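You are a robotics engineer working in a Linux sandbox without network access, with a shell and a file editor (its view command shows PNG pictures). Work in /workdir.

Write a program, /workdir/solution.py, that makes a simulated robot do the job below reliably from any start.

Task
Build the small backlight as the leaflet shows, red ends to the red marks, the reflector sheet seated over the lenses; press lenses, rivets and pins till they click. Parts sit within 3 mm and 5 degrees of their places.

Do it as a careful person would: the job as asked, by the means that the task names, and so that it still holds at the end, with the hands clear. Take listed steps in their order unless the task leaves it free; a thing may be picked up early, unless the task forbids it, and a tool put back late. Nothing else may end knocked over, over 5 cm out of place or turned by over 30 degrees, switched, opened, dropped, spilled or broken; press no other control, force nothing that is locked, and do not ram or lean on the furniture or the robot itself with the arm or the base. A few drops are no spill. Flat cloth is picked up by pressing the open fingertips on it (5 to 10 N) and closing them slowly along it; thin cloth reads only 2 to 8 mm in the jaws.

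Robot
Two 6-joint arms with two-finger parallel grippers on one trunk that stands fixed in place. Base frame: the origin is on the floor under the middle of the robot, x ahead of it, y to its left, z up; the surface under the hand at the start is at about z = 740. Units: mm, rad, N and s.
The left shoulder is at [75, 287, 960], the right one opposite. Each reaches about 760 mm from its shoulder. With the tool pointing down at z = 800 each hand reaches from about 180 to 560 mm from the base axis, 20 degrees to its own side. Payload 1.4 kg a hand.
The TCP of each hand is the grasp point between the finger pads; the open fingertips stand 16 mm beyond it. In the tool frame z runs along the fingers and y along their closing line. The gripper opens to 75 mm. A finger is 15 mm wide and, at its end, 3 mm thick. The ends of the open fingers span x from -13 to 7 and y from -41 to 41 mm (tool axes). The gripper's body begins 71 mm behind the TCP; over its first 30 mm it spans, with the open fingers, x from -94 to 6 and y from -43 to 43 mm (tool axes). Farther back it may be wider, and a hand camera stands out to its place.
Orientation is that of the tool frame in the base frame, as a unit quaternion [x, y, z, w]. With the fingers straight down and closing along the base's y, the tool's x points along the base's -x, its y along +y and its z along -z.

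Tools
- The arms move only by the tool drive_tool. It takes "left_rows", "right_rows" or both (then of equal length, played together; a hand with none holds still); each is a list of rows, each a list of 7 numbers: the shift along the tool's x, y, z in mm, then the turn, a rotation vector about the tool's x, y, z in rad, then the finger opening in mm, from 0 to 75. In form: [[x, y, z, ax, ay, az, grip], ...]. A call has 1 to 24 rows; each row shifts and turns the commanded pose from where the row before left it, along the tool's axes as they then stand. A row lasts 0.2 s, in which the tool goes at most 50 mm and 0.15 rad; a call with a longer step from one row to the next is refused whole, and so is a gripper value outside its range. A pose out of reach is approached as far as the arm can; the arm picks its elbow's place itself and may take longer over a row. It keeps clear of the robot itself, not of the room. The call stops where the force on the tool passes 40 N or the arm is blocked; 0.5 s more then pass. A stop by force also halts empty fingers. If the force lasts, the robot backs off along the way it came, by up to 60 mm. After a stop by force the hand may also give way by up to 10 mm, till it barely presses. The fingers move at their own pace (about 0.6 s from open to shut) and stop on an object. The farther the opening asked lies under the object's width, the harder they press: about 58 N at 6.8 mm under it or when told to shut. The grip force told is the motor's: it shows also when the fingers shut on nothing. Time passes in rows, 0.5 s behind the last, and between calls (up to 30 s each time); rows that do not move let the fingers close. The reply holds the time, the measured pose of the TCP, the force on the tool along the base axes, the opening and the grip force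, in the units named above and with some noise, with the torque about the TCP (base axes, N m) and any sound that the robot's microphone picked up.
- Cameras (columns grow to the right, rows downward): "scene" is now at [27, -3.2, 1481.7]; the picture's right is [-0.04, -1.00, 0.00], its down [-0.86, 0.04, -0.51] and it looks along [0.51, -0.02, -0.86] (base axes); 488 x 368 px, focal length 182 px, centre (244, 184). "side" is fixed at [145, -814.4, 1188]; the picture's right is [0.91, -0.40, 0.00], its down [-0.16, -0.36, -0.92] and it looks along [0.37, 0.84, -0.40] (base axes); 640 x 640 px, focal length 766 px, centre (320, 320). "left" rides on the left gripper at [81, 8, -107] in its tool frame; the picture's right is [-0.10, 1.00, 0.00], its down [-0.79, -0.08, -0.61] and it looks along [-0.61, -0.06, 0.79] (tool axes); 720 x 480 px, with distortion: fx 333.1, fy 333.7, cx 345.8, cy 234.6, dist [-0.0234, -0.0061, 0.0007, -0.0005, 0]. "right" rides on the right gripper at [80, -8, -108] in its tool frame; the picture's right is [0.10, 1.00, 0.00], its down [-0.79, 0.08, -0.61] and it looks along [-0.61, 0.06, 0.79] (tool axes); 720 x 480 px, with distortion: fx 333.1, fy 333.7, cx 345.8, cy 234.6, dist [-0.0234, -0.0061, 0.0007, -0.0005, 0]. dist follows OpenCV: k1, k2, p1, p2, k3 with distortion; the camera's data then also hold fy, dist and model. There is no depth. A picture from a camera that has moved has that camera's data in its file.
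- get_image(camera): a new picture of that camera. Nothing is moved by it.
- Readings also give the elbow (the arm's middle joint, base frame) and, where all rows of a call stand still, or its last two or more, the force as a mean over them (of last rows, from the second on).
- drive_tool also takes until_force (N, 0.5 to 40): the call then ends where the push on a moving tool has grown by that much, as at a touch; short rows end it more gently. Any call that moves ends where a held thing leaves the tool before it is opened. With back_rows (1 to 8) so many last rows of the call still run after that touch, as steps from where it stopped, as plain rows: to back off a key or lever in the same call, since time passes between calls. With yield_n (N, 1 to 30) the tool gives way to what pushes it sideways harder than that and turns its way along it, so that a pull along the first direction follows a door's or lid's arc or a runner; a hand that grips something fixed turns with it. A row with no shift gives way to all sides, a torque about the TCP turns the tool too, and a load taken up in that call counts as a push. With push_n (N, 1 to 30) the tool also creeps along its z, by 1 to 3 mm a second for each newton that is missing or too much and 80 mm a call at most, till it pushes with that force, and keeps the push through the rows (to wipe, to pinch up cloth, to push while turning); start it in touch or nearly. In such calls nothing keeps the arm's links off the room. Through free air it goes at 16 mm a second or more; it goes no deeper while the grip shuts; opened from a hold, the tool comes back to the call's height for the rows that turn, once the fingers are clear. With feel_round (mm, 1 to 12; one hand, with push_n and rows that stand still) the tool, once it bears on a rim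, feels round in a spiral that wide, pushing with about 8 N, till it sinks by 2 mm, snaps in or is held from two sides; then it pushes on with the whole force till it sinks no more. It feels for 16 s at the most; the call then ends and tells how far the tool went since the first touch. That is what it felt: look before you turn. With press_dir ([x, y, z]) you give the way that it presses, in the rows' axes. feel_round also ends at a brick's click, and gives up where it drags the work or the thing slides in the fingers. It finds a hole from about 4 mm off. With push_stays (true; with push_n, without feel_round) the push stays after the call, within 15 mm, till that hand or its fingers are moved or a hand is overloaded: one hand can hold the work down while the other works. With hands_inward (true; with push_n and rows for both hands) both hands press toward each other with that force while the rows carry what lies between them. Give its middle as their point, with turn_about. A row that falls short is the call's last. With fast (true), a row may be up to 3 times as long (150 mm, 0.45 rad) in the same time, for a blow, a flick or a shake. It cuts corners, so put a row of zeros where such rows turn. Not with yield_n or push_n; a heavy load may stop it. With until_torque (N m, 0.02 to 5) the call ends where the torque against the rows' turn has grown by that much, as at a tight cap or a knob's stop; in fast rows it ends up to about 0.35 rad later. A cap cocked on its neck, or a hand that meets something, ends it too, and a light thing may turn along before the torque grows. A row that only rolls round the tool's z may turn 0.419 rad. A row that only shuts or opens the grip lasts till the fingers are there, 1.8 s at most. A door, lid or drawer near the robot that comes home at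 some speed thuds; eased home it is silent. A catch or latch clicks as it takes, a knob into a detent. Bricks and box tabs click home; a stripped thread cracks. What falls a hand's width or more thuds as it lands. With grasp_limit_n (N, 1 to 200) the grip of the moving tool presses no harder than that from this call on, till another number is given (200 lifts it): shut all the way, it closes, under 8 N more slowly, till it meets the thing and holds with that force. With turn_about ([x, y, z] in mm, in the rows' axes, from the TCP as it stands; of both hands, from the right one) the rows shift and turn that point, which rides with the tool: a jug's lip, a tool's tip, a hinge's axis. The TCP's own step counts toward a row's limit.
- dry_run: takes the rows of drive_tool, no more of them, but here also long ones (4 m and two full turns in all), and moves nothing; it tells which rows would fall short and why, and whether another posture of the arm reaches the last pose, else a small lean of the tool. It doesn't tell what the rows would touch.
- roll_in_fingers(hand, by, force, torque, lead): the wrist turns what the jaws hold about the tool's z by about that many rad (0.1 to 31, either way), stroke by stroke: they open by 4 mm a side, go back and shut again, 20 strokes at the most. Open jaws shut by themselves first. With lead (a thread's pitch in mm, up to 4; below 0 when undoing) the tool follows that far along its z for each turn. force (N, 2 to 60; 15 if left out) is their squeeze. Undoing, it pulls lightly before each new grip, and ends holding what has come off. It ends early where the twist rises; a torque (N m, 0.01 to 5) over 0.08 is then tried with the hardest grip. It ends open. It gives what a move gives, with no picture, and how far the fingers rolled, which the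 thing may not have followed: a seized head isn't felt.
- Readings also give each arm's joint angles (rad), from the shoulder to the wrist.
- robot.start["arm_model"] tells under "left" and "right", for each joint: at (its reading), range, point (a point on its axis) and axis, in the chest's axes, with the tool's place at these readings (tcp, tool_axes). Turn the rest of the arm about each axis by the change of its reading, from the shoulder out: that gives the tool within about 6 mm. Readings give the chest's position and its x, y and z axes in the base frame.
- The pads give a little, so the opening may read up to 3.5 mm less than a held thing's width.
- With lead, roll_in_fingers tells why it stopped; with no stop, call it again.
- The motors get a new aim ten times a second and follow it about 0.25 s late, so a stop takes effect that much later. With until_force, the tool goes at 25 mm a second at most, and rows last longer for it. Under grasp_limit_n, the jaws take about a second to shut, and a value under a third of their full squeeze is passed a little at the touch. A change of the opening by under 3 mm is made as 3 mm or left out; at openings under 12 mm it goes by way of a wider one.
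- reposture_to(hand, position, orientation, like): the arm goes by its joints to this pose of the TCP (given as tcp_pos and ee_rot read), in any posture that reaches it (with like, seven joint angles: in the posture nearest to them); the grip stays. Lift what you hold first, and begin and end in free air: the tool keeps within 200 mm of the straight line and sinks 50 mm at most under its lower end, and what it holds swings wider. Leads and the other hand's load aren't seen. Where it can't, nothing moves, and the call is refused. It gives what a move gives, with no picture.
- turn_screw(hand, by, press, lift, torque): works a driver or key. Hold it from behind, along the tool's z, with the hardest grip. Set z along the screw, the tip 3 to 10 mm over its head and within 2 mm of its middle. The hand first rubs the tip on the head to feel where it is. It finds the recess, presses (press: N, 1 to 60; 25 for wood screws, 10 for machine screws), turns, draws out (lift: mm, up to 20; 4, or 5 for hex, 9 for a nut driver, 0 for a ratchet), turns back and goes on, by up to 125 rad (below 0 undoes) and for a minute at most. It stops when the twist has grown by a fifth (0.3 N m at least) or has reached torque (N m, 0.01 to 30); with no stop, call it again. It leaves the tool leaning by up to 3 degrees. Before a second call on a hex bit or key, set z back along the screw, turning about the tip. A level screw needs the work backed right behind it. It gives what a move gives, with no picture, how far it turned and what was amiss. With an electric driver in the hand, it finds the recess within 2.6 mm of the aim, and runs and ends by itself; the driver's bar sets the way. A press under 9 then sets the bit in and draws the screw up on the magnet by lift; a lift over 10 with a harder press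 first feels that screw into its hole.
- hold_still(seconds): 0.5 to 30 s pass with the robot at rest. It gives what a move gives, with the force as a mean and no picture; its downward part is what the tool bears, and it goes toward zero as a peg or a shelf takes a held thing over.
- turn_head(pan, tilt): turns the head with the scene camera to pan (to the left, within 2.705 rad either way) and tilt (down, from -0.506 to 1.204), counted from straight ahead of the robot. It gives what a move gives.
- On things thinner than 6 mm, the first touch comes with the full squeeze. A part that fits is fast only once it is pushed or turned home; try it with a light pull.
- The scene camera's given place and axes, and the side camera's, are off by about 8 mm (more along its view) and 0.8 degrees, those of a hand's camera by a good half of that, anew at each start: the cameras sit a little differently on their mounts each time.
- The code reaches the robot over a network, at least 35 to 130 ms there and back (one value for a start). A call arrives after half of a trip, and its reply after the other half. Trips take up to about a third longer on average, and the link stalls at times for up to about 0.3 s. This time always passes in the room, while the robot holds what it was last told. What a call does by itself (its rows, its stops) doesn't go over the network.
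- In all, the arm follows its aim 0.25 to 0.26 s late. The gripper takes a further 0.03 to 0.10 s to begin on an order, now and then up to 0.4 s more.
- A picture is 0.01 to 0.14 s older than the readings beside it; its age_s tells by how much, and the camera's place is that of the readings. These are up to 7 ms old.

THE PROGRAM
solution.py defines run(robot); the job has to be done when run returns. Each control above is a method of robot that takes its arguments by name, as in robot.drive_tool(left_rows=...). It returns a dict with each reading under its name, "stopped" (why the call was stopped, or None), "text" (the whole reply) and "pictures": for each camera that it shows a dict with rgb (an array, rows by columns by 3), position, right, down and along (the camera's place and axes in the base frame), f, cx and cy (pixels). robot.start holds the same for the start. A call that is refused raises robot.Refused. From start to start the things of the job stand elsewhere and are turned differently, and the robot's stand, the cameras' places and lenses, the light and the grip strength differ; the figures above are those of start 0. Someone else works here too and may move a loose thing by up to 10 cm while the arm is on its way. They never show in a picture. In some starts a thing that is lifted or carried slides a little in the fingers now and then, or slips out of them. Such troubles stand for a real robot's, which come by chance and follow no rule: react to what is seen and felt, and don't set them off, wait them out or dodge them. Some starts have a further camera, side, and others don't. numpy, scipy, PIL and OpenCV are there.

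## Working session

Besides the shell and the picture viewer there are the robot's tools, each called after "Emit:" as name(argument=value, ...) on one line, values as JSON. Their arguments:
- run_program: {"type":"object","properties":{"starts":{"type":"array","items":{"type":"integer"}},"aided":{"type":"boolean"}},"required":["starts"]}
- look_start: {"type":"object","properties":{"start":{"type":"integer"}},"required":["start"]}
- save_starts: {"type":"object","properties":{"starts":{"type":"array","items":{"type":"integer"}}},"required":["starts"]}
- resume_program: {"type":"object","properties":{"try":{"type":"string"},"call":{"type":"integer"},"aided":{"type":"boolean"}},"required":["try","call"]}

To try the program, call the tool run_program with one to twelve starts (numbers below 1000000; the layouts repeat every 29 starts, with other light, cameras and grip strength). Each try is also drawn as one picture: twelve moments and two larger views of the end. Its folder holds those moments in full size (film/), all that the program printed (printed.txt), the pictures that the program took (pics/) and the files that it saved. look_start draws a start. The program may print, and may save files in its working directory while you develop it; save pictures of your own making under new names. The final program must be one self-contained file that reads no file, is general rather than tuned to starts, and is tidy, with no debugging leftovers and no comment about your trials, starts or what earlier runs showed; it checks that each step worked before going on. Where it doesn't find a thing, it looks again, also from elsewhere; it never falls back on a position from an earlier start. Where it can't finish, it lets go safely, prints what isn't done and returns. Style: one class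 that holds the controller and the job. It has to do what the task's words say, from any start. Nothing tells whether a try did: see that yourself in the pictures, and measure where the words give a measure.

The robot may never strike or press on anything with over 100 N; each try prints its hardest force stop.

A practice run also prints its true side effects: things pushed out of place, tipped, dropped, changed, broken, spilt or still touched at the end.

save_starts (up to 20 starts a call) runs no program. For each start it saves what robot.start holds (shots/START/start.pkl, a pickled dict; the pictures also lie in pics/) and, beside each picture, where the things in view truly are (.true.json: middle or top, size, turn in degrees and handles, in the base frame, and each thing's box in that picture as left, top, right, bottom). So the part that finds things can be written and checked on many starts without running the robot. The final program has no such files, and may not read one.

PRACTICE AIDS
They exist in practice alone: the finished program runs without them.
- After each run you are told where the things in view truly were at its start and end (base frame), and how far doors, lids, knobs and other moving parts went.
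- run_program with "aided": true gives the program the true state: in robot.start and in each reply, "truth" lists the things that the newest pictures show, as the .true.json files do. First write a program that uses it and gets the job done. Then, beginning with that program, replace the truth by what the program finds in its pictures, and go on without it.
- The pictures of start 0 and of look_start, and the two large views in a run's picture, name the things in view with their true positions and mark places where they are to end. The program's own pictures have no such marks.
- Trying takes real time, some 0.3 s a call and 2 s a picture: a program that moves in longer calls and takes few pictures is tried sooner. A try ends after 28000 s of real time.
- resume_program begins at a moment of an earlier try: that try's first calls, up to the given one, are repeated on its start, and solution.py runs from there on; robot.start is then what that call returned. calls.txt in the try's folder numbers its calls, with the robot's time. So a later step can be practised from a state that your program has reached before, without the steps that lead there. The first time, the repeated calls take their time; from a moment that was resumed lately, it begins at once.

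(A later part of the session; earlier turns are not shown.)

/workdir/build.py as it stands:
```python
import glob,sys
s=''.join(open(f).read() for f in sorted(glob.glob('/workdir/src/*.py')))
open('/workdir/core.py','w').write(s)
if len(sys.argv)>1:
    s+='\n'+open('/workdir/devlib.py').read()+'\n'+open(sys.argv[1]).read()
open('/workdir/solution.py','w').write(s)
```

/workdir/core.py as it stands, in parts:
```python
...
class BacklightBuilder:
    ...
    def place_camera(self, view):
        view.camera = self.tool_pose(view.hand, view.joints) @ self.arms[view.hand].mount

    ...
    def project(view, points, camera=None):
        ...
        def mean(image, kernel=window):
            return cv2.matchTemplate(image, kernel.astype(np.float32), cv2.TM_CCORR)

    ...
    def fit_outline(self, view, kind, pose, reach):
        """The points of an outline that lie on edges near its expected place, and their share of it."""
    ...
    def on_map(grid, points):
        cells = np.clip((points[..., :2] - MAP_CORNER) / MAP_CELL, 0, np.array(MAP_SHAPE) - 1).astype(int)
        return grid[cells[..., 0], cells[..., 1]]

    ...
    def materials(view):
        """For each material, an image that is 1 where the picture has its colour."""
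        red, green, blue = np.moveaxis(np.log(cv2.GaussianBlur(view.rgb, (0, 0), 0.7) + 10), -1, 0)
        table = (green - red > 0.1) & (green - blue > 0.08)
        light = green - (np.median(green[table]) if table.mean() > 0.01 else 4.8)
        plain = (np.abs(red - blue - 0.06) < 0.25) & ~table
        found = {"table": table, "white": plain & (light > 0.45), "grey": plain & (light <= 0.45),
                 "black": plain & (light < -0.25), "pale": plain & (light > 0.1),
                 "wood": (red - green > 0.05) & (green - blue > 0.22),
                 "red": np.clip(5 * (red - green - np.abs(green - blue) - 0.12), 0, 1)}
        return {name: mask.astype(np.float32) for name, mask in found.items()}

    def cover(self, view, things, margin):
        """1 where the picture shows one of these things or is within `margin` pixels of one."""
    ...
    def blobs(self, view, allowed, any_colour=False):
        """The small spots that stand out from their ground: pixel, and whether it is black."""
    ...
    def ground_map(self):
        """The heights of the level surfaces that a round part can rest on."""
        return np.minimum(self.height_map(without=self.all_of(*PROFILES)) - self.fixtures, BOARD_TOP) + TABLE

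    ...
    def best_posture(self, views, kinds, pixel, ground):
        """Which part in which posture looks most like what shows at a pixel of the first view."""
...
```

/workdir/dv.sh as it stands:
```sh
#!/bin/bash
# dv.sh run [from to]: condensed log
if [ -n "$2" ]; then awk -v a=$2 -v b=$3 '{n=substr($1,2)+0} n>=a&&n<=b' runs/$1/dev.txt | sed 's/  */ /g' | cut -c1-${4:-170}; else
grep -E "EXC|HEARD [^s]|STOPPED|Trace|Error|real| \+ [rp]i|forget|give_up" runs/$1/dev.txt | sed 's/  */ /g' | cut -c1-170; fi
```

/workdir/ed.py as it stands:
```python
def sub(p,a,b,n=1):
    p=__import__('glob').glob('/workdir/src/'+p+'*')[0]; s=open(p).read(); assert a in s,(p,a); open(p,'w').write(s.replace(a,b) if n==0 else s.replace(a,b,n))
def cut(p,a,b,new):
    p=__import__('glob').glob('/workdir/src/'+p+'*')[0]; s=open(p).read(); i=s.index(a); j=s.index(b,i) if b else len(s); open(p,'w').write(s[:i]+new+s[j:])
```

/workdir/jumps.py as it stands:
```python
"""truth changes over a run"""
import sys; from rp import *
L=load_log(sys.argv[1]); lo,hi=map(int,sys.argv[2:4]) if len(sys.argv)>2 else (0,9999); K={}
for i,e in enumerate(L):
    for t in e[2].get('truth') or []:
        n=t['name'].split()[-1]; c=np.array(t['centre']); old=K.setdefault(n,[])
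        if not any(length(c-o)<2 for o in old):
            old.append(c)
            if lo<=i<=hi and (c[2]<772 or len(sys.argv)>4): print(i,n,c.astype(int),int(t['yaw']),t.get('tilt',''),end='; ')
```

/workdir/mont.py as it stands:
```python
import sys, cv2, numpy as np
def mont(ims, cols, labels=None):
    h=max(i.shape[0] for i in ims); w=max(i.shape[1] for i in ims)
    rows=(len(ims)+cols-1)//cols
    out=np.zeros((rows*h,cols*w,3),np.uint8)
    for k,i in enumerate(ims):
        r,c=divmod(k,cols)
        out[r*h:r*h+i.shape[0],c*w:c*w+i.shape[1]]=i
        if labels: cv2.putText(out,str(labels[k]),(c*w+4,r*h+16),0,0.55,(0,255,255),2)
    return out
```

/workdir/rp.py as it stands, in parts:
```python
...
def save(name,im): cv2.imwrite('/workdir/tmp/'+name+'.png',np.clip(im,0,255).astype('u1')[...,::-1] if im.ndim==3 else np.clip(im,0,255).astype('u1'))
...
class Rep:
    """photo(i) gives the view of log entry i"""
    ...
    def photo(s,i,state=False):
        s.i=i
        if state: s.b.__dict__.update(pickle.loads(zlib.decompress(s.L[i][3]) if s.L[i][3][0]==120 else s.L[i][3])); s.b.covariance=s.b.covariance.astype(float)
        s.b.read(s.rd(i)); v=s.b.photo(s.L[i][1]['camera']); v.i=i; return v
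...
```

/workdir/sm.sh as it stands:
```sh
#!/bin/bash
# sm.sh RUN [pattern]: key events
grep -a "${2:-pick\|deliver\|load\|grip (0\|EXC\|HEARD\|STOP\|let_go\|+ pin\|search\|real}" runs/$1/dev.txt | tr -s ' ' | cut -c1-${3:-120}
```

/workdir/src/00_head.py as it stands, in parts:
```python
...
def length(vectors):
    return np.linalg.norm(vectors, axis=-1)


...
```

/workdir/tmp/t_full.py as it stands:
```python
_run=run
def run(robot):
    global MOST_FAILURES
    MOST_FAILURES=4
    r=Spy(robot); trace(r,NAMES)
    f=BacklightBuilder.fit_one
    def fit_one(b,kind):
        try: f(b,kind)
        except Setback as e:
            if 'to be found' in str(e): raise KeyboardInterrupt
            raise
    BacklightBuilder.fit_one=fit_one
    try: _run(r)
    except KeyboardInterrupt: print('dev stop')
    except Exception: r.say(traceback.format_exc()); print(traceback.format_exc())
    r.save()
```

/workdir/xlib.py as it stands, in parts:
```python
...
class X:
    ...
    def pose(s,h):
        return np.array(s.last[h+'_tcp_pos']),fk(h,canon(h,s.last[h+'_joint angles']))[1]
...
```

```bash
cd /workdir && grep "examine\|search" runs/021_start127/dev.txt | cut -c1-100; ls runs/021_start127/pics | head -60 | tr '\n' ' '
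```

```text
[26 56s]  search ['lens', 'rivet', 'pin']
[29 63s]   examine [ 601. -253.  752.]
[33 71s]   examine [ 751. -143.  752.]
[37 78s]   examine [659. -51. 752.]
[41 86s]   examine [ 399. -243.  752.]
[45 93s]   examine [285. 103. 752.]
[50 107s]   examine [641.  63. 752.]
[54 114s]   examine [523.  73. 752.]
[58 122s]   examine [409. 475. 752.]
[67 141s]   examine [662.7 -56.5 748.3]
[111 234s]   examine [662.7 -56.3 748.3]
000_left.json 000_left.png 000_right.json 000_right.png 000_scene.json 000_scene.png 000_side.json 000_side.png 004_scene.json 004_scene.png 007_left.json 007_left.png 009_left.json 009_left.png 012_left.json 012_left.png 014_left.json 014_left.png 017_left.json 017_left.png 019_left.json 019_left.png 023_right.json 023_right.png 026_right.json 026_right.png 028_right.json 028_right.png 031_right.json 031_right.png 033_right.json 033_right.png 037_scene.json 037_scene.png 039_right.json 039_right.png 042_right.json 042_right.png 044_right.json 044_right.png 047_right.json 047_right.png 049_right.json 049_right.png 052_right.json 052_right.png 054_right.json 054_right.png 057_right.json 057_right.png 061_left.json 061_left.png 064_left.json 064_left.png 066_left.json 066_left.png 069_left.json 069_left.png 071_left.json 071_left.png 
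```

```bash
cd /workdir && cat > tmp/a5.py <<'E'
from rp import *
R=Rep('021_start127'); b=R.b
P=np.array([666.,-53,749]); ims=[]
for ids in ((39,41),(69,71),(113,115)):
    ids=[min(i for i in R.pics if i>=k) for k in ids]
    vs=[R.photo(i,True) for i in ids]
    for v in vs: b.place_camera(v)
    for vv in (vs,vs[::-1]):
        v=vv[0]; c=b.project(v,P)
        allowed = 1 - b.cover(v, [t for t in b.things if t.kind!='board'], 1)
        for px,black in b.blobs(v,allowed):
            if length(px-c)<30:
                f=b.best_posture(vv,['rivet'],px,b.ground_map()); print(v.i,px,black,f.merit,f.pose[2,2],f.middle,[b.fit_outline(w,'rivet',f.pose,5).share for w in vv])
        x,y=c.astype(int); ims.append(cv2.resize(v.rgb[max(y-40,0):y+40,x-40:x+40],(320,320),interpolation=cv2.INTER_CUBIC))
save('m',np.vstack([np.hstack(ims[::2]),np.hstack(ims[1::2])]))
E
PYTHONPATH=$PYTHONPATH:. python3 tmp/a5.py
```

```text
39 [342.69 137.79] True 0.8859797347229785 -1.0 [667.39 -53.34 744.5 ] [np.float64(0.9868421052631579), np.float64(0.972972972972973)]
113 [353.44 141.17] True 0.8624336614408172 -1.0 [665.95 -51.71 744.5 ] [np.float64(0.9868421052631579), np.float64(0.9736842105263158)]
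```

View /workdir/tmp/m.png

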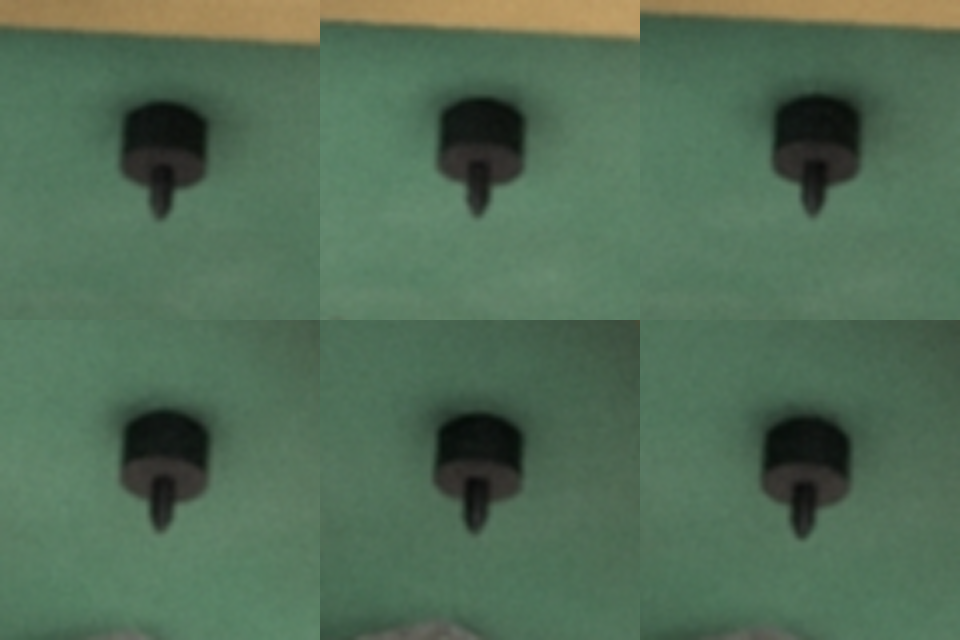

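```bash
cd /workdir && cat >> tmp/a5.py <<'E'
for v in vs:
    c=b.project(v,P-[0,0,4]).astype(int); M=b.materials(v)
    print(v.rgb[c[1],c[0]],{k:m[c[1]-6:c[1]+6,c[0]-6:c[0]+6].mean().round(2) for k,m in M.items()},b.on_map(b.fixtures,P),b.on_map(b.table,P))
E
PYTHONPATH=$PYTHONPATH:. python3 tmp/a5.py
python3 - <<'E'
from ed import *
sub('50','"black": plain & (light < -0.25),','"black": light < np.where(plain, -0.25, -0.7),')
E
PYTHONPATH=$PYTHONPATH:. python3 tmp/a5.py
```

```text
39 [342.69 137.79] True 0.8859797347229785 -1.0 [667.39 -53.34 744.5 ] [np.float64(0.9868421052631579), np.float64(0.972972972972973)]
113 [353.44 141.17] True 0.8624336614408172 -1.0 [665.95 -51.71 744.5 ] [np.float64(0.9868421052631579), np.float64(0.9736842105263158)]
[23. 25. 23.] {'table': np.float32(0.49), 'white': np.float32(0.0), 'grey': np.float32(0.51), 'black': np.float32(0.51), 'pale': np.float32(0.0), 'wood': np.float32(0.0), 'red': np.float32(0.0)} 740.0 True
[19. 23. 18.] {'table': np.float32(0.58), 'white': np.float32(0.0), 'grey': np.float32(0.42), 'black': np.float32(0.42), 'pale': np.float32(0.0), 'wood': np.float32(0.0), 'red': np.float32(0.0)} 740.0 True
39 [342.32 134.36] True 0.8727800863672583 -1.0 [668.11 -53.61 744.5 ] [np.float64(0.9868421052631579), np.float64(0.972972972972973)]
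41 [337.22 121.72] True 0.8759864689775727 -1.0 [665.27 -53.69 744.5 ] [np.float64(0.972972972972973), np.float64(0.9868421052631579)]
69 [351.12 133.54] True 0.8580823173632754 -1.0 [665.85 -53.33 744.5 ] [np.float64(0.9868421052631579), np.float64(0.9736842105263158)]
71 [345.56 133.96] True 0.8726298625131013 -1.0 [666.16 -54.14 744.5 ] [np.float64(0.9736842105263158), np.float64(0.9868421052631579)]
113 [356.21 130.78] True 0.862203201899284 -1.0 [665.45 -51.21 744.5 ] [np.float64(0.9868421052631579), np.float64(0.9736842105263158)]
115 [342.81 130.32] True 0.8645210076358698 -1.0 [666.25 -52.97 744.5 ] [np.float64(0.9736842105263158), np.float64(0.9868421052631579)]
[23. 25. 23.] {'table': np.float32(0.49), 'white': np.float32(0.0), 'grey': np.float32(0.51), 'black': np.float32(1.0), 'pale': np.float32(0.0), 'wood': np.float32(0.0), 'red': np.float32(0.0)} 740.0 True
[19. 23. 18.] {'table': np.float32(0.58), 'white': np.float32(0.0), 'grey': np.float32(0.42), 'black': np.float32(1.0), 'pale': np.float32(0.0), 'wood': np.float32(0.0), 'red': np.float32(0.0)} 740.0 True
```

```bash
cd /workdir && python3 build.py tmp/t_full.py
```

```text
(no output)
```

Emit:
run_program(starts=[89,100,96,104], aided=true)

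```text
start 89: the program ran to its end; ended at 895 s after 575 calls; force stops 0; side effects: none; picture: runs/022_start89/film.png
truly, at the start (base frame, mm): small backlight pan middle [488.0, 88.0, 759.0], turned 77.0 degrees; short backlight strip middle [466.0, -178.0, 765.0], turned -1.0 degrees; short backlight strip middle [466.0, -228.0, 765.0], turned -1.0 degrees; small reflector sheet middle [436.0, 425.0, 753.0], turned 180.0 degrees; clip-on lens middle [320.0, -283.0, 765.0], turned -91.0 degrees; clip-on lens middle [362.0, -284.0, 765.0], turned -91.0 degrees; clip-on lens middle [404.0, -284.0, 765.0], turned -91.0 degrees; clip-on lens middle [446.0, -285.0, 765.0], turned -91.0 degrees; clip-on lens middle [320.0, -333.0, 765.0], turned -91.0 degrees; clip-on lens middle [362.0, -334.0, 765.0], turned -91.0 degrees; clip-on lens middle [404.0, -334.0, 765.0], turned -91.0 degrees; clip-on lens middle [446.0, -335.0, 765.0], turned -91.0 degrees; push rivet middle [721.0, -308.0, 749.0], turned -89.0 degrees; push rivet middle [674.0, -403.0, 749.0], turned 33.0 degrees; push rivet middle [762.0, -208.0, 749.0], turned 161.0 degrees; push rivet middle [625.0, -414.0, 747.0], turned 17.0 degrees
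truly, at the end (base frame, mm): small backlight pan middle [488.0, 88.0, 759.0], turned 77.0 degrees; short backlight strip middle [522.0, 82.0, 751.0], turned 77.0 degrees; short backlight strip middle [455.0, 96.0, 751.0], turned 77.0 degrees; small reflector sheet middle [488.0, 90.0, 764.0], turned 77.0 degrees; clip-on lens middle [545.0, 182.0, 755.0], turned -32.0 degrees; clip-on lens middle [463.0, 130.0, 755.0], turned -23.0 degrees; clip-on lens middle [530.0, 116.0, 755.0], turned -12.0 degrees; clip-on lens middle [499.0, -19.0, 755.0], turned -63.0 degrees; clip-on lens middle [478.0, 197.0, 755.0], turned 6.0 degrees; clip-on lens middle [447.0, 62.0, 755.0], turned -44.0 degrees; clip-on lens middle [432.0, -4.0, 755.0], turned -40.0 degrees; clip-on lens middle [514.0, 48.0, 755.0], turned -42.0 degrees; push rivet middle [561.0, 144.0, 753.0], turned -40.0 degrees; push rivet middle [530.0, 8.0, 753.0], turned 91.0 degrees; push rivet middle [536.0, -351.0, 759.0], turned 33.0 degrees; push rivet middle [415.0, 34.0, 753.0], turned 93.0 degrees
Setback: no hand can bring a rivet to its place
Setback: no hand can bring a rivet to its place
Setback: no hand can bring a rivet to its place
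Setback: no hand can bring a rivet to its place
Setback: no hand can bring a rivet to its place
The right hand could not finish clearing up: no hand can bring a rivet to its place
Stopped because no hand can bring a rivet to its place. Not fitted: 1 x rivet, 4 x pin

start 100: the program ran to its end; ended at 1030 s after 644 calls; force stops 0; side effects: none; picture: runs/022_start100/film.png
truly, at the start (base frame, mm): small backlight pan middle [442.0, 201.0, 759.0], turned 90.0 degrees; short backlight strip middle [505.0, -123.0, 765.0], turned 0.0 degrees; short backlight strip middle [505.0, -173.0, 765.0], turned 0.0 degrees; small reflector sheet middle [495.0, 532.0, 753.0], turned -1.0 degrees; clip-on lens middle [360.0, -230.0, 765.0], turned -90.0 degrees; clip-on lens middle [402.0, -230.0, 765.0], turned -90.0 degrees; clip-on lens middle [444.0, -230.0, 765.0], turned -90.0 degrees; clip-on lens middle [486.0, -230.0, 765.0], turned -90.0 degrees; clip-on lens middle [360.0, -280.0, 765.0], turned -90.0 degrees; clip-on lens middle [402.0, -280.0, 765.0], turned -90.0 degrees; clip-on lens middle [444.0, -280.0, 765.0], turned -90.0 degrees; clip-on lens middle [486.0, -280.0, 765.0], turned -90.0 degrees; push rivet middle [437.0, -30.0, 749.0], turned -35.0 degrees; push rivet middle [604.0, 81.0, 749.0], turned 172.0 degrees; push rivet middle [646.0, -63.0, 749.0], turned -88.0 degrees; push rivet middle [394.0, -33.0, 749.0], turned -103.0 degrees
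truly, at the end (base frame, mm): small backlight pan middle [442.0, 201.0, 759.0], turned 90.0 degrees; short backlight strip middle [476.0, 203.0, 751.0], turned 90.0 degrees; short backlight strip middle [408.0, 202.0, 751.0], turned 90.0 degrees; small reflector sheet middle [441.0, 202.0, 764.0], turned -90.0 degrees; clip-on lens middle [476.0, 168.0, 755.0], turned -39.0 degrees; clip-on lens middle [476.0, 238.0, 755.0], turned -19.0 degrees; clip-on lens middle [408.0, 167.0, 755.0], turned -62.0 degrees; clip-on lens middle [476.0, 100.0, 755.0], turned -40.0 degrees; clip-on lens middle [476.0, 306.0, 755.0], turned -2.0 degrees; clip-on lens middle [408.0, 305.0, 755.0], turned -68.0 degrees; clip-on lens middle [408.0, 237.0, 755.0], turned -89.0 degrees; clip-on lens middle [408.0, 99.0, 755.0], turned -50.0 degrees; push rivet middle [501.0, 132.0, 753.0], turned -19.0 degrees; push rivet middle [501.0, 272.0, 753.0], turned -167.0 degrees; push rivet middle [383.0, 132.0, 753.0], turned -12.0 degrees; push rivet middle [383.0, 272.0, 753.0], turned 170.0 degrees
Setback: the rivet is not where it was
Setback: no hand can bring a pin to its place
Setback: no hand can bring a pin to its place
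Setback: no hand can bring a pin to its place
Setback: no hand can bring a pin to its place
Setback: no hand can bring a pin to its place
Stopped because no hand can bring a pin to its place. Not fitted: 2 x pin

start 96: the program ran to its end; ended at 1946 s after 1059 calls; force stops 0; side effects: bl pin3 is still touched; picture: runs/022_start96/film.png
truly, at the start (base frame, mm): small backlight pan middle [416.0, 176.0, 759.0], turned -82.0 degrees; short backlight strip middle [405.0, -73.0, 765.0], turned 0.0 degrees; short backlight strip middle [405.0, -123.0, 765.0], turned 0.0 degrees; small reflector sheet middle [423.0, 571.0, 753.0], turned 151.0 degrees; clip-on lens middle [260.0, -180.0, 765.0], turned -90.0 degrees; clip-on lens middle [302.0, -180.0, 765.0], turned -90.0 degrees; clip-on lens middle [344.0, -180.0, 765.0], turned -90.0 degrees; clip-on lens middle [386.0, -180.0, 765.0], turned -90.0 degrees; clip-on lens middle [260.0, -230.0, 765.0], turned -90.0 degrees; clip-on lens middle [302.0, -230.0, 765.0], turned -90.0 degrees; clip-on lens middle [344.0, -230.0, 765.0], turned -90.0 degrees; clip-on lens middle [386.0, -230.0, 765.0], turned -90.0 degrees; push rivet middle [635.0, -111.0, 749.0], turned -166.0 degrees; push rivet middle [419.0, -301.0, 749.0], turned -59.0 degrees; push rivet middle [616.0, -72.0, 749.0], turned 76.0 degrees; push rivet middle [470.0, -364.0, 749.0], turned 9.0 degrees
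truly, at the end (base frame, mm): small backlight pan middle [416.0, 176.0, 759.0], turned -82.0 degrees; short backlight strip middle [450.0, 180.0, 751.0], turned -82.0 degrees; short backlight strip middle [382.0, 171.0, 751.0], turned -82.0 degrees; small reflector sheet middle [414.0, 176.0, 764.0], turned 98.0 degrees; clip-on lens middle [464.0, 78.0, 755.0], turned -53.0 degrees; clip-on lens middle [455.0, 145.0, 755.0], turned -52.0 degrees; clip-on lens middle [445.0, 214.0, 755.0], turned -42.0 degrees; clip-on lens middle [397.0, 69.0, 755.0], turned -62.0 degrees; clip-on lens middle [435.0, 282.0, 755.0], turned -12.0 degrees; clip-on lens middle [378.0, 205.0, 755.0], turned -32.0 degrees; clip-on lens middle [368.0, 273.0, 755.0], turned -12.0 degrees; clip-on lens middle [387.0, 136.0, 755.0], turned -51.0 degrees; push rivet middle [367.0, 98.0, 753.0], turned -113.0 degrees; push rivet middle [348.0, 236.0, 753.0], turned -84.0 degrees; push rivet middle [465.0, 252.0, 753.0], turned 146.0 degrees; push rivet middle [484.0, 113.0, 753.0], turned 60.0 degrees
Setback: the pin did not come into the jaws
dev stop

start 104: the program ran to its end; ended at 1002 s after 693 calls; force stops 0; side effects: none; picture: runs/022_start104/film.png
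truly, at the start (base frame, mm): small backlight pan middle [457.0, 170.0, 759.0], turned 12.0 degrees; short backlight strip middle [428.0, -108.0, 765.0], turned 0.0 degrees; short backlight strip middle [428.0, -158.0, 765.0], turned 0.0 degrees; small reflector sheet middle [470.0, 468.0, 753.0], turned -10.0 degrees; clip-on lens middle [284.0, -216.0, 765.0], turned -90.0 degrees; clip-on lens middle [326.0, -216.0, 765.0], turned -90.0 degrees; clip-on lens middle [368.0, -216.0, 765.0], turned -90.0 degrees; clip-on lens middle [410.0, -215.0, 765.0], turned -90.0 degrees; clip-on lens middle [284.0, -266.0, 765.0], turned -90.0 degrees; clip-on lens middle [326.0, -266.0, 765.0], turned -90.0 degrees; clip-on lens middle [368.0, -266.0, 765.0], turned -90.0 degrees; clip-on lens middle [410.0, -265.0, 765.0], turned -90.0 degrees; push rivet middle [315.0, -352.0, 749.0], turned -11.0 degrees; push rivet middle [659.0, -257.0, 749.0], turned -51.0 degrees; push rivet middle [293.0, -1.0, 749.0], turned 80.0 degrees; push rivet middle [543.0, -346.0, 749.0], turned -57.0 degrees
truly, at the end (base frame, mm): small backlight pan middle [457.0, 170.0, 759.0], turned 12.0 degrees; short backlight strip middle [465.0, 136.0, 751.0], turned 12.0 degrees; short backlight strip middle [451.0, 203.0, 751.0], turned 12.0 degrees; small reflector sheet middle [458.0, 171.0, 764.0], turned 12.0 degrees; clip-on lens middle [566.0, 157.0, 755.0], turned -38.0 degrees; clip-on lens middle [552.0, 224.0, 755.0], turned -28.0 degrees; clip-on lens middle [499.0, 143.0, 755.0], turned -48.0 degrees; clip-on lens middle [431.0, 129.0, 755.0], turned -58.0 degrees; clip-on lens middle [486.0, 210.0, 755.0], turned -27.0 degrees; clip-on lens middle [350.0, 182.0, 755.0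], turned -58.0 degrees; clip-on lens middle [364.0, 115.0, 755.0], turned -49.0 degrees; clip-on lens middle [417.0, 196.0, 755.0], turned -49.0 degrees; push rivet middle [440.0, 307.0, 747.0], turned 82.0 degrees; push rivet middle [659.0, -257.0, 749.0], turned -51.0 degrees; push rivet middle [539.0, 126.0, 753.0], turned 133.0 degrees; push rivet middle [543.0, -346.0, 749.0], turned -57.0 degrees
Setback: the rivet is not where it was
Setback: the rivet did not come into the jaws
Stopped because the rivet did not come into the jaws. Not fitted: 3 x rivet, 4 x pin
```

```bash
cd /workdir; for s in 89 100; do ./sm.sh 022_start$s | grep -v "load w 17\|lens\|strip" | grep "rivet\|pin\|EXC\|HEARD t" | grep -v "^\S* \S* deliver" | cut -c1-150 | tail -42; echo; done
```

```text
[37 74s] + pin#25[ 689.1 -191.5 740. ]y0t0
[45 89s] + pin#27[ 331.8 -409.4 740. ]y0t0
[45 89s] + pin#28[ 354.5 -450.4 740. ]y0t0
[57 112s] + pin#29[ 523.4 -448.7 740. ]y0t0
[427 649s] pick right rivet#22[ 674.8 -403.5 740. ]y-1t0 cost1.7 lean40 -> (-70.0, -59.0, 3.5)
[440 671s] load w 12.4 [-0.26 0.1 -0.29 0.03 -1.54 0. ] rivet#22:44/0.18/d0.5
[442 673s] load w 12.4 [-0.53 0.11 0.02 0.02 -2.23 0.03] rivet#22:50/0.15/d0.6
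[453 686s] pick right rivet#26[ 722.4 -308. 740. ]y-2t0 cost4.2 lean48 -> (70.0, -59.0, 3.5)
[462 700s] load w 12.4 [-1.49 -0.05 -0.48 -0.05 -0.36 0.01] rivet#26:42/0.33/d1.6
[464 702s] load w 12.4 [-1.85 -0.05 0.04 -0.12 -0.54 0.05] rivet#26:44/0.34/d0.7
[477 718s] pick right rivet#23[ 628.5 -423.5 747. ]y108t90 cost34.5 lean51 -> [341. 141. 747.]
[487 732s] load w 12.4 [-0.25 0.08 -0.35 -0.05 -0.83 -0.09] rivet#23:33/0.09/d0.6
[489 738s] load w 12.4 [-0.17 0.82 -1.64 0.27 -2.25 0.22] rivet#23:31/0.26/d1.7
[494 745s] pick right rivet#23[340.5 140.5 747. ]y-135t90 cost20.8 lean40 -> [ 329. -167. 752.]
[502 754s] load w 12.4 [-0.46 0.03 -0.08 -0.1 0.97 -0.09] rivet#23:36/0.25/d0.3
[505 762s] load w 12.4 [-0.63 -0.04 0.25 -0.16 2.55 -0.12] rivet#23:36/0.22/d0.6
[507 764s] load w 12.4 [-0.85 -0.02 0.54 -0.19 2.56 -0.1 ] rivet#23:36/0.18/d0.4
[512 770s] pick right rivet#23[ 490.7 -335.8 743. ]y79t0 cost0.3 lean16 -> (-70.0, 59.0, 3.5)
[521 784s] load w 12.4 [ 0.06 0.01 0.18 -0.15 -0.5 0.05] rivet#23:57/0.13/d0.2
[523 786s] load w 12.4 [-0.12 -0.01 0.38 -0.09 -2.44 0.02] rivet#23:41/0.12/d0.7
[533 797s] pick right rivet#24[ 763. -208. 740.]y0t0 cost17.3 lean54 -> [355. 205. 740.]
[541 808s] load w 14.3 [-3.54 -0.19 -1.73 -8.4 0.82 10.19] rivet#24:39/0.24/d5.9
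[541 808s] EXC RuntimeError('no hand can bring a rivet to its place')
[550 831s] EXC RuntimeError('no hand can bring a rivet to its place')
[558 851s] EXC RuntimeError('no hand can bring a rivet to its place')
[566 871s] EXC RuntimeError('no hand can bring a rivet to its place')
[574 891s] EXC RuntimeError('no hand can bring a rivet to its place')
[574 895s] HEARD thud

[46 103s] + pin#26[ 700.7 -166.1 740. ]y0t0
[46 103s] + pin#27[ 766.3 -121.1 740. ]y0t0
[50 110s] + pin#28[ 719.7 -278.4 740. ]y0t0
[50 110s] + pin#29[ 778.3 -281.4 740. ]y0t0
[434 678s] pick left rivet#24[394.6 -33.5 740. ]y2t0 cost0.3 lean20 -> (-70.0, -59.0, 3.5)
[442 689s] EXC RuntimeError('the rivet is not where it was')
[446 699s] search ['rivet']
[457 727s] pick left rivet#25[437.8 -29.8 740. ]y4t0 cost0.5 lean20 -> (-70.0, -59.0, 3.5)
[467 747s] load w 12.5 [-0.5 -0.04 0.36 0.07 -0.84 -0.03] rivet#25:42/0.70/d0.8
[469 749s] load w 12.5 [-0.98 -0.11 1.1 0.17 -1.47 -0.1 ] rivet#25:41/0.52/d1.0
[480 762s] pick left rivet#22[604.5 80.9 740. ]y0t0 cost1.2 lean36 -> (70.0, -59.0, 3.5)
[489 773s] load w 12.2 [-0.47 -0.06 -0. 0.13 -1.38 -0.11] rivet#22:43/0.65/d0.7
[491 775s] load w 12.2 [-1. -0.06 0.87 0.31 -1.87 -0.27] rivet#22:62/0.68/d1.1
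[499 785s] pick right rivet#23[646.8 -63.5 740. ]y-5t0 cost2.7 lean44 -> (-70.0, 59.0, 3.5)
[509 804s] load w 12.2 [-1.01 0.07 -0.33 0.06 -0.92 -0.03] rivet#23:63/0.54/d1.1
[511 807s] load w 12.2 [-1.47 0.04 0.38 0.02 -1.04 -0.01] rivet#23:66/0.58/d0.9
[521 819s] pick right rivet#30[326.2 -64.6 747. ]y-155t90 cost34.7 lean77 -> [339. -15. 747.]
[531 832s] load w 12.2 [-0.53 0.11 -0.01 0. 0.32 -0.09] rivet#30:31/0.44/d0.5
[533 836s] load w 12.2 [-0.75 0.1 0.01 -0.04 -1.74 -0.37] rivet#30:40/0.15/d0.5
[538 843s] pick right rivet#30[338.5 -15.5 747. ]y-135t90 cost22.1 lean40 -> [ 351. -145. 752.]
[547 854s] load w 12.2 [-0.34 0.04 0.06 -0.08 1.12 -0.07] rivet#30:34/0.34/d0.3
[557 871s] pick right rivet#30[ 531.4 -280.5 743. ]y80t0 cost4.9 lean48 -> (70.0, 59.0, 3.5)
[566 887s] load w 12.2 [-0.15 0.04 -0. -0.13 -2.37 0.16] rivet#30:64/0.34/d0.7
[568 890s] load w 12.2 [-0.32 0.01 0.8 -0.17 -1.1 0.16] rivet#30:48/0.66/d0.5
[585 918s] pick right pin#26[ 700.7 -167.4 740. ]y-1t0 cost3.1 lean48 -> (-125.0, 0.0, 3.5)
[596 939s] load w 12.2 [-0.07 -0.05 0.13 0.08 0.15 -0.1 ] pin#26:66/0.16/d0.1
[598 941s] load w 12.2 [-0.2 -0.05 0.42 0.17 0.66 -0.18] pin#26:68/0.11/d0.2
[606 952s] pick right pin#28[ 720.5 -277.7 740. ]y2t0 cost3.4 lean48 -> (-69.0, 0.0, 3.5)
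[615 966s] load w 12.5 [-0.45 -0.12 -0.52 -0.35 -0.81 0.34] pin#28:64/0.36/d0.6
[617 968s] load w 12.5 [-0.45 -0.06 -0.56 -0.56 -0.88 0.59] pin#28:65/0.18/d0.1
[626 980s] EXC RuntimeError('no hand can bring a pin to its place')
[631 993s] EXC RuntimeError('no hand can bring a pin to its place')
[635 1003s] EXC RuntimeError('no hand can bring a pin to its place')
[639 1014s] EXC RuntimeError('no hand can bring a pin to its place')
[643 1024s] EXC RuntimeError('no hand can bring a pin to its place')
```

```bash
cd /workdir && ./dv.sh 022_start89 533 548 170; python3 jumps.py 022_start89 533 560 a; echo; ./dv.sh 022_start100 428 457 190;  python3 jumps.py 022_start100 425 457 a
```

```text
[533 797s] mv [417.6 34.7 790.7] miss [ 0.1 0.3 -3.3] F [ 1.27 1.03 -1.49] w 23.2
[533 797s] fit_one rivet
[533 797s] pick right rivet#24[ 763. -208. 740.]y0t0 cost17.3 lean54 -> [355. 205. 740.]
[535 801s] look right ('rivet', True) rivet#24:41/0.18/d0.7
[536 804s] mv [ 765. -205.5 754. ] miss [-0.1 0. 0.3] F [-7.36 -0.67 1.93] w 26.4
[537 804s] look right ('rivet', True) rivet#24:63/0.23/d2.0
[538 805s] mv [ 766.4 -206.8 751.1] miss [0.8 0.4 0.3] F [-7.46 -0.88 1.92] w 26.4
[539 807s] grip (0, 50) 14.3 [ 767.2 -206.3 751.7]
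[540 808s] mv [ 767.2 -206.3 791.7] miss [-0.4 0.7 -3.2] F [ 4.46 0.74 -2.25] w 14.3
[541 808s] look right pin#25:63/0.41/d0.4
[541 808s] load w 14.3 [-3.54 -0.19 -1.73 -8.4 0.82 10.19] rivet#24:39/0.24/d5.9
[541 808s] EXC RuntimeError('no hand can bring a rivet to its place')
[541 808s] withdraw
[542 811s] mv [ 766.9 -206.8 823.3] miss [-0. -0.4 -1.3] F [ 3.05 0.34 -1.18] w 14.3
[543 812s] take_stock
[545 818s] inspect pan#9[488.4 87.8 740. ]y77t0
[547 823s] look left ('pan', True) sheet#10:16/0.18/d0.3 pan#9:8/0.44/d0.4
[547 823s] inspect board#11[ 466.6 -260.5 740. ]y-1t0
539 rivet [ 762 -206  753] 162 14; 540 rivet [ 761 -206  789] 162 14; 542 rivet [ 761 -206  822] 162 13; 544 rivet [ 174 -514  977] 15 63; 549 rivet [ 503 -304  858] 105 47; 552 rivet [ 170 -514  978] 16 63; 557 rivet [ 502 -306  857] 105 46; 560 rivet [ 172 -514  976] 17 62; 
[428 670s] mv [441.2 366.8 778. ] miss [0.7 0.1 0.4] F [-2.42 -1.78 0.94] w 0.0
[429 671s] mv [441.2 366.8 776. ] miss [-0. 0.3 0.9] F [-0.3 -0.4 0.5] w 0.0
[429 671s] let_go left [ 0. 0. 11.] pan#9[442.8 202.3 740. ]y90t0
[430 672s] grip (6,) 5.8 [441.2 366.1 777.5]
[431 673s] mv [433.3 387.8 796.6] miss [-0.7 -1.1 -0.1] F [ 1.03 0.48 -0.88] w 6.1
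[432 675s] mv [432.5 386.7 831.6] miss [-0.8 0. -0.6] F [ 1.41 1.02 -1.37] w 6.1
[432 675s] check_seat sheet#10[442.8 202.3 751. ]y90t0
[432 675s] inspect sheet#10[442.8 202.3 751. ]y90t0
[434 678s] look left ('sheet', True) pan#9:11/0.35/d0.8 rivet#24:70/0.59/d0.2 rivet#25:54/0.52/d0.1 sheet#10:20/0.29/d0.7
[434 678s] fit_one rivet
[434 678s] pick left rivet#24[394.6 -33.5 740. ]y2t0 cost0.3 lean20 -> (-70.0, -59.0, 3.5)
[436 681s] look left ('rivet', False) rivet#23:59/0.53/d0.7 rivet#25:71/0.43/d0.2
[436 681s] inspect rivet#24[394.6 -33.5 740. ]y2t0 ['left']
[438 683s] look left ('rivet', False) pan#9:4/0.19/d1.2 sheet#10:3/0.14/d0.5 rivet#22:57/0.68/d0.3 rivet#25:62/0.38/d0.1
[440 686s] look left ('rivet', False) pan#9:5/0.20/d1.0 sheet#10:9/0.22/d0.4 rivet#25:66/0.44/d0.1
[442 689s] look left ('rivet', False) pan#9:3/0.51/d0.6 rivet#22:70/0.54/d0.4 rivet#23:53/0.47/d0.1 rivet#25:54/0.20/d0.1 pin#27:54/0.30/d0.0
[442 689s] EXC RuntimeError('the rivet is not where it was')
[442 689s] withdraw
[442 689s] forget rivet#24[394.6 -33.6 740. ]y2t0
[442 689s] take_stock
[444 694s] inspect pan#9[443. 202. 740.]y90t0
[446 699s] look left ('pan', True) sheet#10:17/0.33/d0.6 rivet#25:57/0.70/d0.3 pan#9:9/0.20/d0.1
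[446 699s] fit_one rivet
[446 699s] search ['rivet']
[448 703s] examine [323. 21. 752.]
[450 708s] look left rivet#23:72/0.46/d1.5 rivet#25:69/0.39/d0.1 pin#26:60/0.36/d0.1 pin#28:59/0.32/d0.1 pin#29:61/0.36/d0.1
[452 712s] look left pan#9:6/0.23/d0.9 sheet#10:9/0.29/d0.4 rivet#25:58/0.49/d0.1
[452 712s] examine [307. -77. 752.]
[455 724s] look right pan#9:4/0.29/d0.3 sheet#10:11/0.23/d0.1 board#11:3/0.08/d0.7 rivet#25:58/0.46/d0.1 pin#28:64/0.25/d0.1 pin#29:63/0.36/d0.1
[457 727s] look right rivet#22:45/0.47/d1.7 rivet#25:69/0.30/d0.1
[457 727s] + rivet#30[326.4 -64.4 747. ]y-150t90
[457 727s] pick left rivet#25[437.8 -29.8 740. ]y4t0 cost0.5 lean20 -> (-70.0, -59.0, 3.5)
425 sheet [444 203 779] -89 1; 427 sheet [442 203 776] -90 1; 428 sheet [443 203 774] -90 0; 430 sheet [442 202 767] -90 1; 431 sheet [442 202 764] -90 0; 435 rivet [326 -65 747] -65 90; 436 rivet [317 -69 747] -65 90; 
```

```bash
cd /workdir && for s in 96 104; do ./sm.sh 022_start$s | grep -v "load w\|lens\|strip" | grep "rivet\|pin\|EXC\|HEARD t" | grep -v "^\S* \S* deliver" | cut -c1-130 | head -32; echo; done
```

```text
[41 86s] + pin#26[ 618.7 -169.4 740. ]y0t0
[41 86s] + pin#27[ 671. -128.1 740. ]y0t0
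[85 174s] + pin#28[ 322.8 -275.6 740. ]y0t0
[542 946s] pick right rivet#22[ 471.1 -364.5 740. ]y-2t0 cost1.1 lean32 -> (70.0, 59.0, 3.5)
[567 982s] pick right rivet#24[617.1 -72. 740. ]y-0t0 cost6.1 lean48 -> (-70.0, 59.0, 3.5)
[593 1018s] pick right rivet#25[ 636. -111.2 740. ]y2t0 cost1.5 lean36 -> (70.0, -59.0, 3.5)
[627 1061s] pick right rivet#23[ 420.3 -300.8 758. ]y-178t180 cost56.3 lean153 -> [265. 116. 751.]
[642 1093s] pick left rivet#23[265. 115.5 747. ]y90t90 cost37.6 lean90 -> [265. 142. 747.]
[664 1132s] pick right rivet#23[263. 142.5 747. ]y-90t90 cost20.3 lean38 -> [ 25. -75. 3.]
[686 1172s] pick right rivet#23[ 430.8 -230.1 743. ]y110t0 cost1.9 lean36 -> (-70.0, -59.0, 3.5)
[713 1216s] search ['pin']
[848 1542s] pick right pin#28[ 322.6 -275.8 740. ]y-3t0 cost0.8 lean16 -> (125.0, 0.0, 3.5)
[870 1573s] search ['pin']
[930 1708s] + pin#29[610.2 61.4 740. ]y0t0
[930 1708s] pick right pin#26[ 616.9 -168.5 740. ]y1t0 cost0.9 lean32 -> (69.0, 0.0, 3.5)
[954 1747s] pick left pin#29[610.6 62.4 740. ]y1t0 cost1.9 lean40 -> (-69.0, 0.0, 3.5)
[967 1771s] EXC RuntimeError('the pin did not come into the jaws')
[973 1784s] search ['pin']
[979 1797s] + pin#30[616.9 58.4 747. ]y15t90
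[979 1797s] pick right pin#27[ 669.4 -126.9 740. ]y-5t0 cost3.5 lean40 -> (-69.0, 0.0, 3.5)
[1000 1834s] pick left pin#30[615.3 59.3 747. ]y10t90 cost41.4 lean125 -> [265. 136. 747.]
[1022 1876s] pick right pin#30[265. 136.5 747. ]y-90t90 cost21.4 lean40 -> [285. -77. 752.]
[1046 1918s] pick left pin#30[ 430.9 -230.4 743. ]y110t0 cost3.1 lean48 -> (-125.0, 0.0, 3.5)

[37 76s] + pin#24[ 472. -362.9 740. ]y0t0
[47 105s] + pin#26[ 322.9 -387.4 740. ]y0t0
[52 119s] + pin#28[491.7 -9.9 740. ]y0t0
[56 126s] + pin#29[636.5 -9.8 740. ]y0t0
[431 665s] pick left rivet#25[293.6 0.1 740. ]y-2t0 cost0.3 lean16 -> (70.0, -59.0, 3.5)
[464 705s] pick left rivet#27[ 315.8 -351.6 740. ]y-1t0 cost7.3 lean52 -> (70.0, 59.0, 3.5)
[528 789s] pick left rivet#27[425. 309. 740.]y0t0 cost0.8 lean4 -> (70.0, 59.0, 3.5)
[600 876s] pick left rivet#27[423. 309. 740.]y0t0 cost1.0 lean0 -> (70.0, 59.0, 3.5)
[608 887s] EXC RuntimeError('the rivet is not where it was')
[612 895s] search ['rivet']
[618 907s] pick left rivet#30[448.1 311.6 740. ]y1t0 cost0.8 lean4 -> (70.0, 59.0, 3.5)
[685 990s] pick left rivet#30[425. 309. 740.]y-10t0 cost1.8 lean28 -> (70.0, 59.0, 3.5)
[692 998s] EXC RuntimeError('the rivet did not come into the jaws')
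```

```bash
cd /workdir && ./dv.sh 022_start104 536 575 200; cat miss.py
```

```text
[537 803s] look left ('pan', True) sheet#10:17/0.27/d1.9 pan#9:8/0.49/d0.1
[537 803s] load w 12.5 [-0.39 -0.11 0.3 -0.02 0.05 0. ] rivet#27:33/0.68/d0.5
[538 805s] mv [515.7 243.5 769.2] miss [-1.4 0.3 0.4] F [-2.53 0.74 0.82] w 12.5
[539 805s] look left pan#9:7/0.42/d1.0 sheet#10:13/0.27/d0.2
[539 805s] load w 12.5 [-0.6 -0.01 0.85 -0.08 -2.32 0. ] rivet#27:31/0.44/d0.8
[539 805s] press_home left 
[540 806s] mv [515.7 243.6 767.8] miss [ 1.1 0.1 -0.1] F [-4.01 1.05 0.19] w 12.5
[541 808s] mv [515.7 243.6 767.8] miss [ 0.2 -0.4 -0.9] F [1.33 0.37 0.02] w 12.5
[542 809s] mv [515.7 243.6 763.8] miss [-0.7 0.5 0.7] F [-3.78 0.76 0.46] w 12.5
[543 810s] mv [515.7 243.6 763.8] miss [-1.1 -0.1 -1.9] F [ 0.83 0.27 -0.39] w 12.5
[544 811s] mv [515.7 243.6 763.8] miss [-0.6 0. -1.1] F [-0.23 0.15 -0.83] w 12.5
[545 812s] mv [515.7 243.6 758.8] miss [ 0.9 -0.8 1.9] F [ 3.4 -1.5 1.8] w 12.5
[546 813s] mv [515.7 243.6 753.8] miss [0.9 0.1 5.6] F [0.7 0.1 6.1] w 12.5
[547 814s] mv [515.7 243.6 753.8] miss [1. 0.8 4.3] F [ 4.6 -1.9 13.3] w 12.5
[548 816s] mv [515.7 243.6 753.8] miss [0.4 0.9 2.4] F [ 3. -3.1 20.4] w 12.5
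[549 816s] mv [515.7 243.6 753.8] miss [0.3 1.1 1.8] F [-0.3 -3.4 22.7] w 12.5
[550 818s] mv [515.7 243.6 753.8] miss [1. 1.4 6. ] F [ 4.6 -2.9 7.1] w 12.5
[551 819s] mv [516.2 243.1 767.8] miss [-0.1 1.1 -0.5] F [ 0.42 -0.46 -1.29] w 12.5
[552 820s] mv [516.2 243.1 767.8] miss [ 0.5 -0.6 1.5] F [ 0.08 -0.24 -0.13] w 12.5
[553 822s] mv [516.2 243.1 767.8] miss [-0.2 -0.3 0.2] F [ 1.71 -0.96 -0.29] w 12.5
[554 822s] look left pan#9:7/0.19/d1.3 sheet#10:13/0.29/d0.2
[554 822s] load w 12.5 [-0.89 -0.1 1.17 -0.11 -4.19 0.02] rivet#27:32/0.31/d0.7
[555 823s] mv [516.8 243.4 764.1] miss [ 0.6 -0.8 0.4] F [-5.36 1.73 0.11] w 12.5
[556 824s] mv [516.8 243.4 764.1] miss [ 0.6 -0.2 -0.2] F [-5.13 1.25 0.32] w 12.5
[557 826s] mv [516.8 243.4 764.1] miss [ 0.2 -0. -0.1] F [-0.27 -0.1 0.01] w 12.5
[558 827s] mv [516.8 243.4 759.1] miss [-0.5 0.1 1.3] F [ 4.1 -1. 1.5] w 12.5
[559 828s] mv [516.8 243.4 754.1] miss [-0.1 0.9 4.8] F [-2.8 0. 5.3] w 12.5
[560 829s] mv [516.8 243.4 754.1] miss [-0.3 1.3 2.7] F [-2.8 -0.9 14.7] w 12.5
[561 830s] mv [516.8 243.4 754.1] miss [-0.6 1.4 1.3] F [ 3.1 -3.5 20.6] w 12.5
[562 831s] mv [516.8 243.4 754.1] miss [-0.4 1.4 0.6] F [-1. -2.6 23.7] w 12.5
[563 832s] mv [516.8 243.4 754.1] miss [-2.1 2.2 -0.7] F [ 1.2 -4.7 25.7] w 12.5
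[564 833s] mv [516.8 243.4 754.1] miss [-0.2 1.7 4.6] F [-5.7 1. 6. ] w 12.5
[565 834s] mv [516.1 244.9 768.1] miss [-0.2 1.1 -0.6] F [ 0.79 -0.36 -0.67] w 12.5
[566 836s] mv [516.1 244.9 768.1] miss [-1.8 -0.2 -0.9] F [ 4.6 -1.09 -0.7 ] w 12.5
[567 837s] mv [516.1 244.9 768.1] miss [ 1.5 -0.7 0.9] F [-4.88 1.15 0.08] w 12.5
[568 838s] mv [516.1 244.9 764.1] miss [-0.8 0.1 -0. ] F [ 1.02 -0.25 0.69] w 12.5
[569 839s] mv [516.1 244.9 764.1] miss [-0.8 0.2 -0.1] F [ 0.92 -0.75 0.05] w 12.5
[570 840s] mv [516.1 244.9 764.1] miss [ 0.7 -0.6 0.6] F [-3.68 0.78 0.36] w 12.5
[571 842s] mv [516.1 244.9 759.1] miss [-0.1 -0.3 1.1] F [ 0.8 -0.1 2.3] w 12.5
[572 843s] mv [516.1 244.9 754.1] miss [0.4 0.4 4.7] F [ 3. -1.7 7.7] w 12.5
[573 844s] mv [516.1 244.9 754.1] miss [0. 0.1 2.9] F [-1.7 -2.3 13.1] w 12.5
[574 845s] mv [516.1 244.9 754.1] miss [-0.3 0.3 1. ] F [-0.3 -3.3 23.3] w 12.5
[575 846s] mv [516.1 244.9 754.1] miss [-1.9 0.6 -0.6] F [ 2.5 -3.9 26.4] w 12.5
"""miss.py run x y [lo hi]: all views in which a table point shows"""
import sys; from rp import *
R=Rep(sys.argv[1]); b=R.b; p=np.array([float(sys.argv[2]),float(sys.argv[3]),752]); lo,hi=map(int,sys.argv[4:6]); ims=[]
for i in R.pics:
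    if not lo<=i<=hi: continue
    v=R.photo(i,True); c=b.project(v,p).astype(int); H=32
    if not(0<c[0]<720 and 0<c[1]<480) or not v.free[c[1],c[0]]: continue
    im=cv2.resize(np.pad(v.rgb,((H,H),(H,H),(0,0)))[c[1]:c[1]+2*H,c[0]:c[0]+2*H].astype('u1'),None,fx=3,fy=3,interpolation=cv2.INTER_CUBIC); cv2.putText(im,str(i),(2,14),0,.5,(255,255,0),2); ims.append(im)
    s=v.camera[:3,3]-p
    plain = tuple(MARKS) if b.setbacks else ("board",)
    allowed = 1 - b.cover(v, [t for t in b.things if t.kind not in plain], 1)
    B=[(px,k) for px,k in b.blobs(v,allowed) if length(px-c)<12]
    print(i,c,'d',length(s).round(),'el',(s[2]/length(s)).round(2),'allowed',allowed[c[1],c[0]],'table',b.on_map(b.table,p),[(k,b.best_posture([v],['rivet' if k else 'pin'],px,b.ground_map()).merit.round(2)) for px,k in B])
save(sys.argv[6],mont(ims[:16],8))
```

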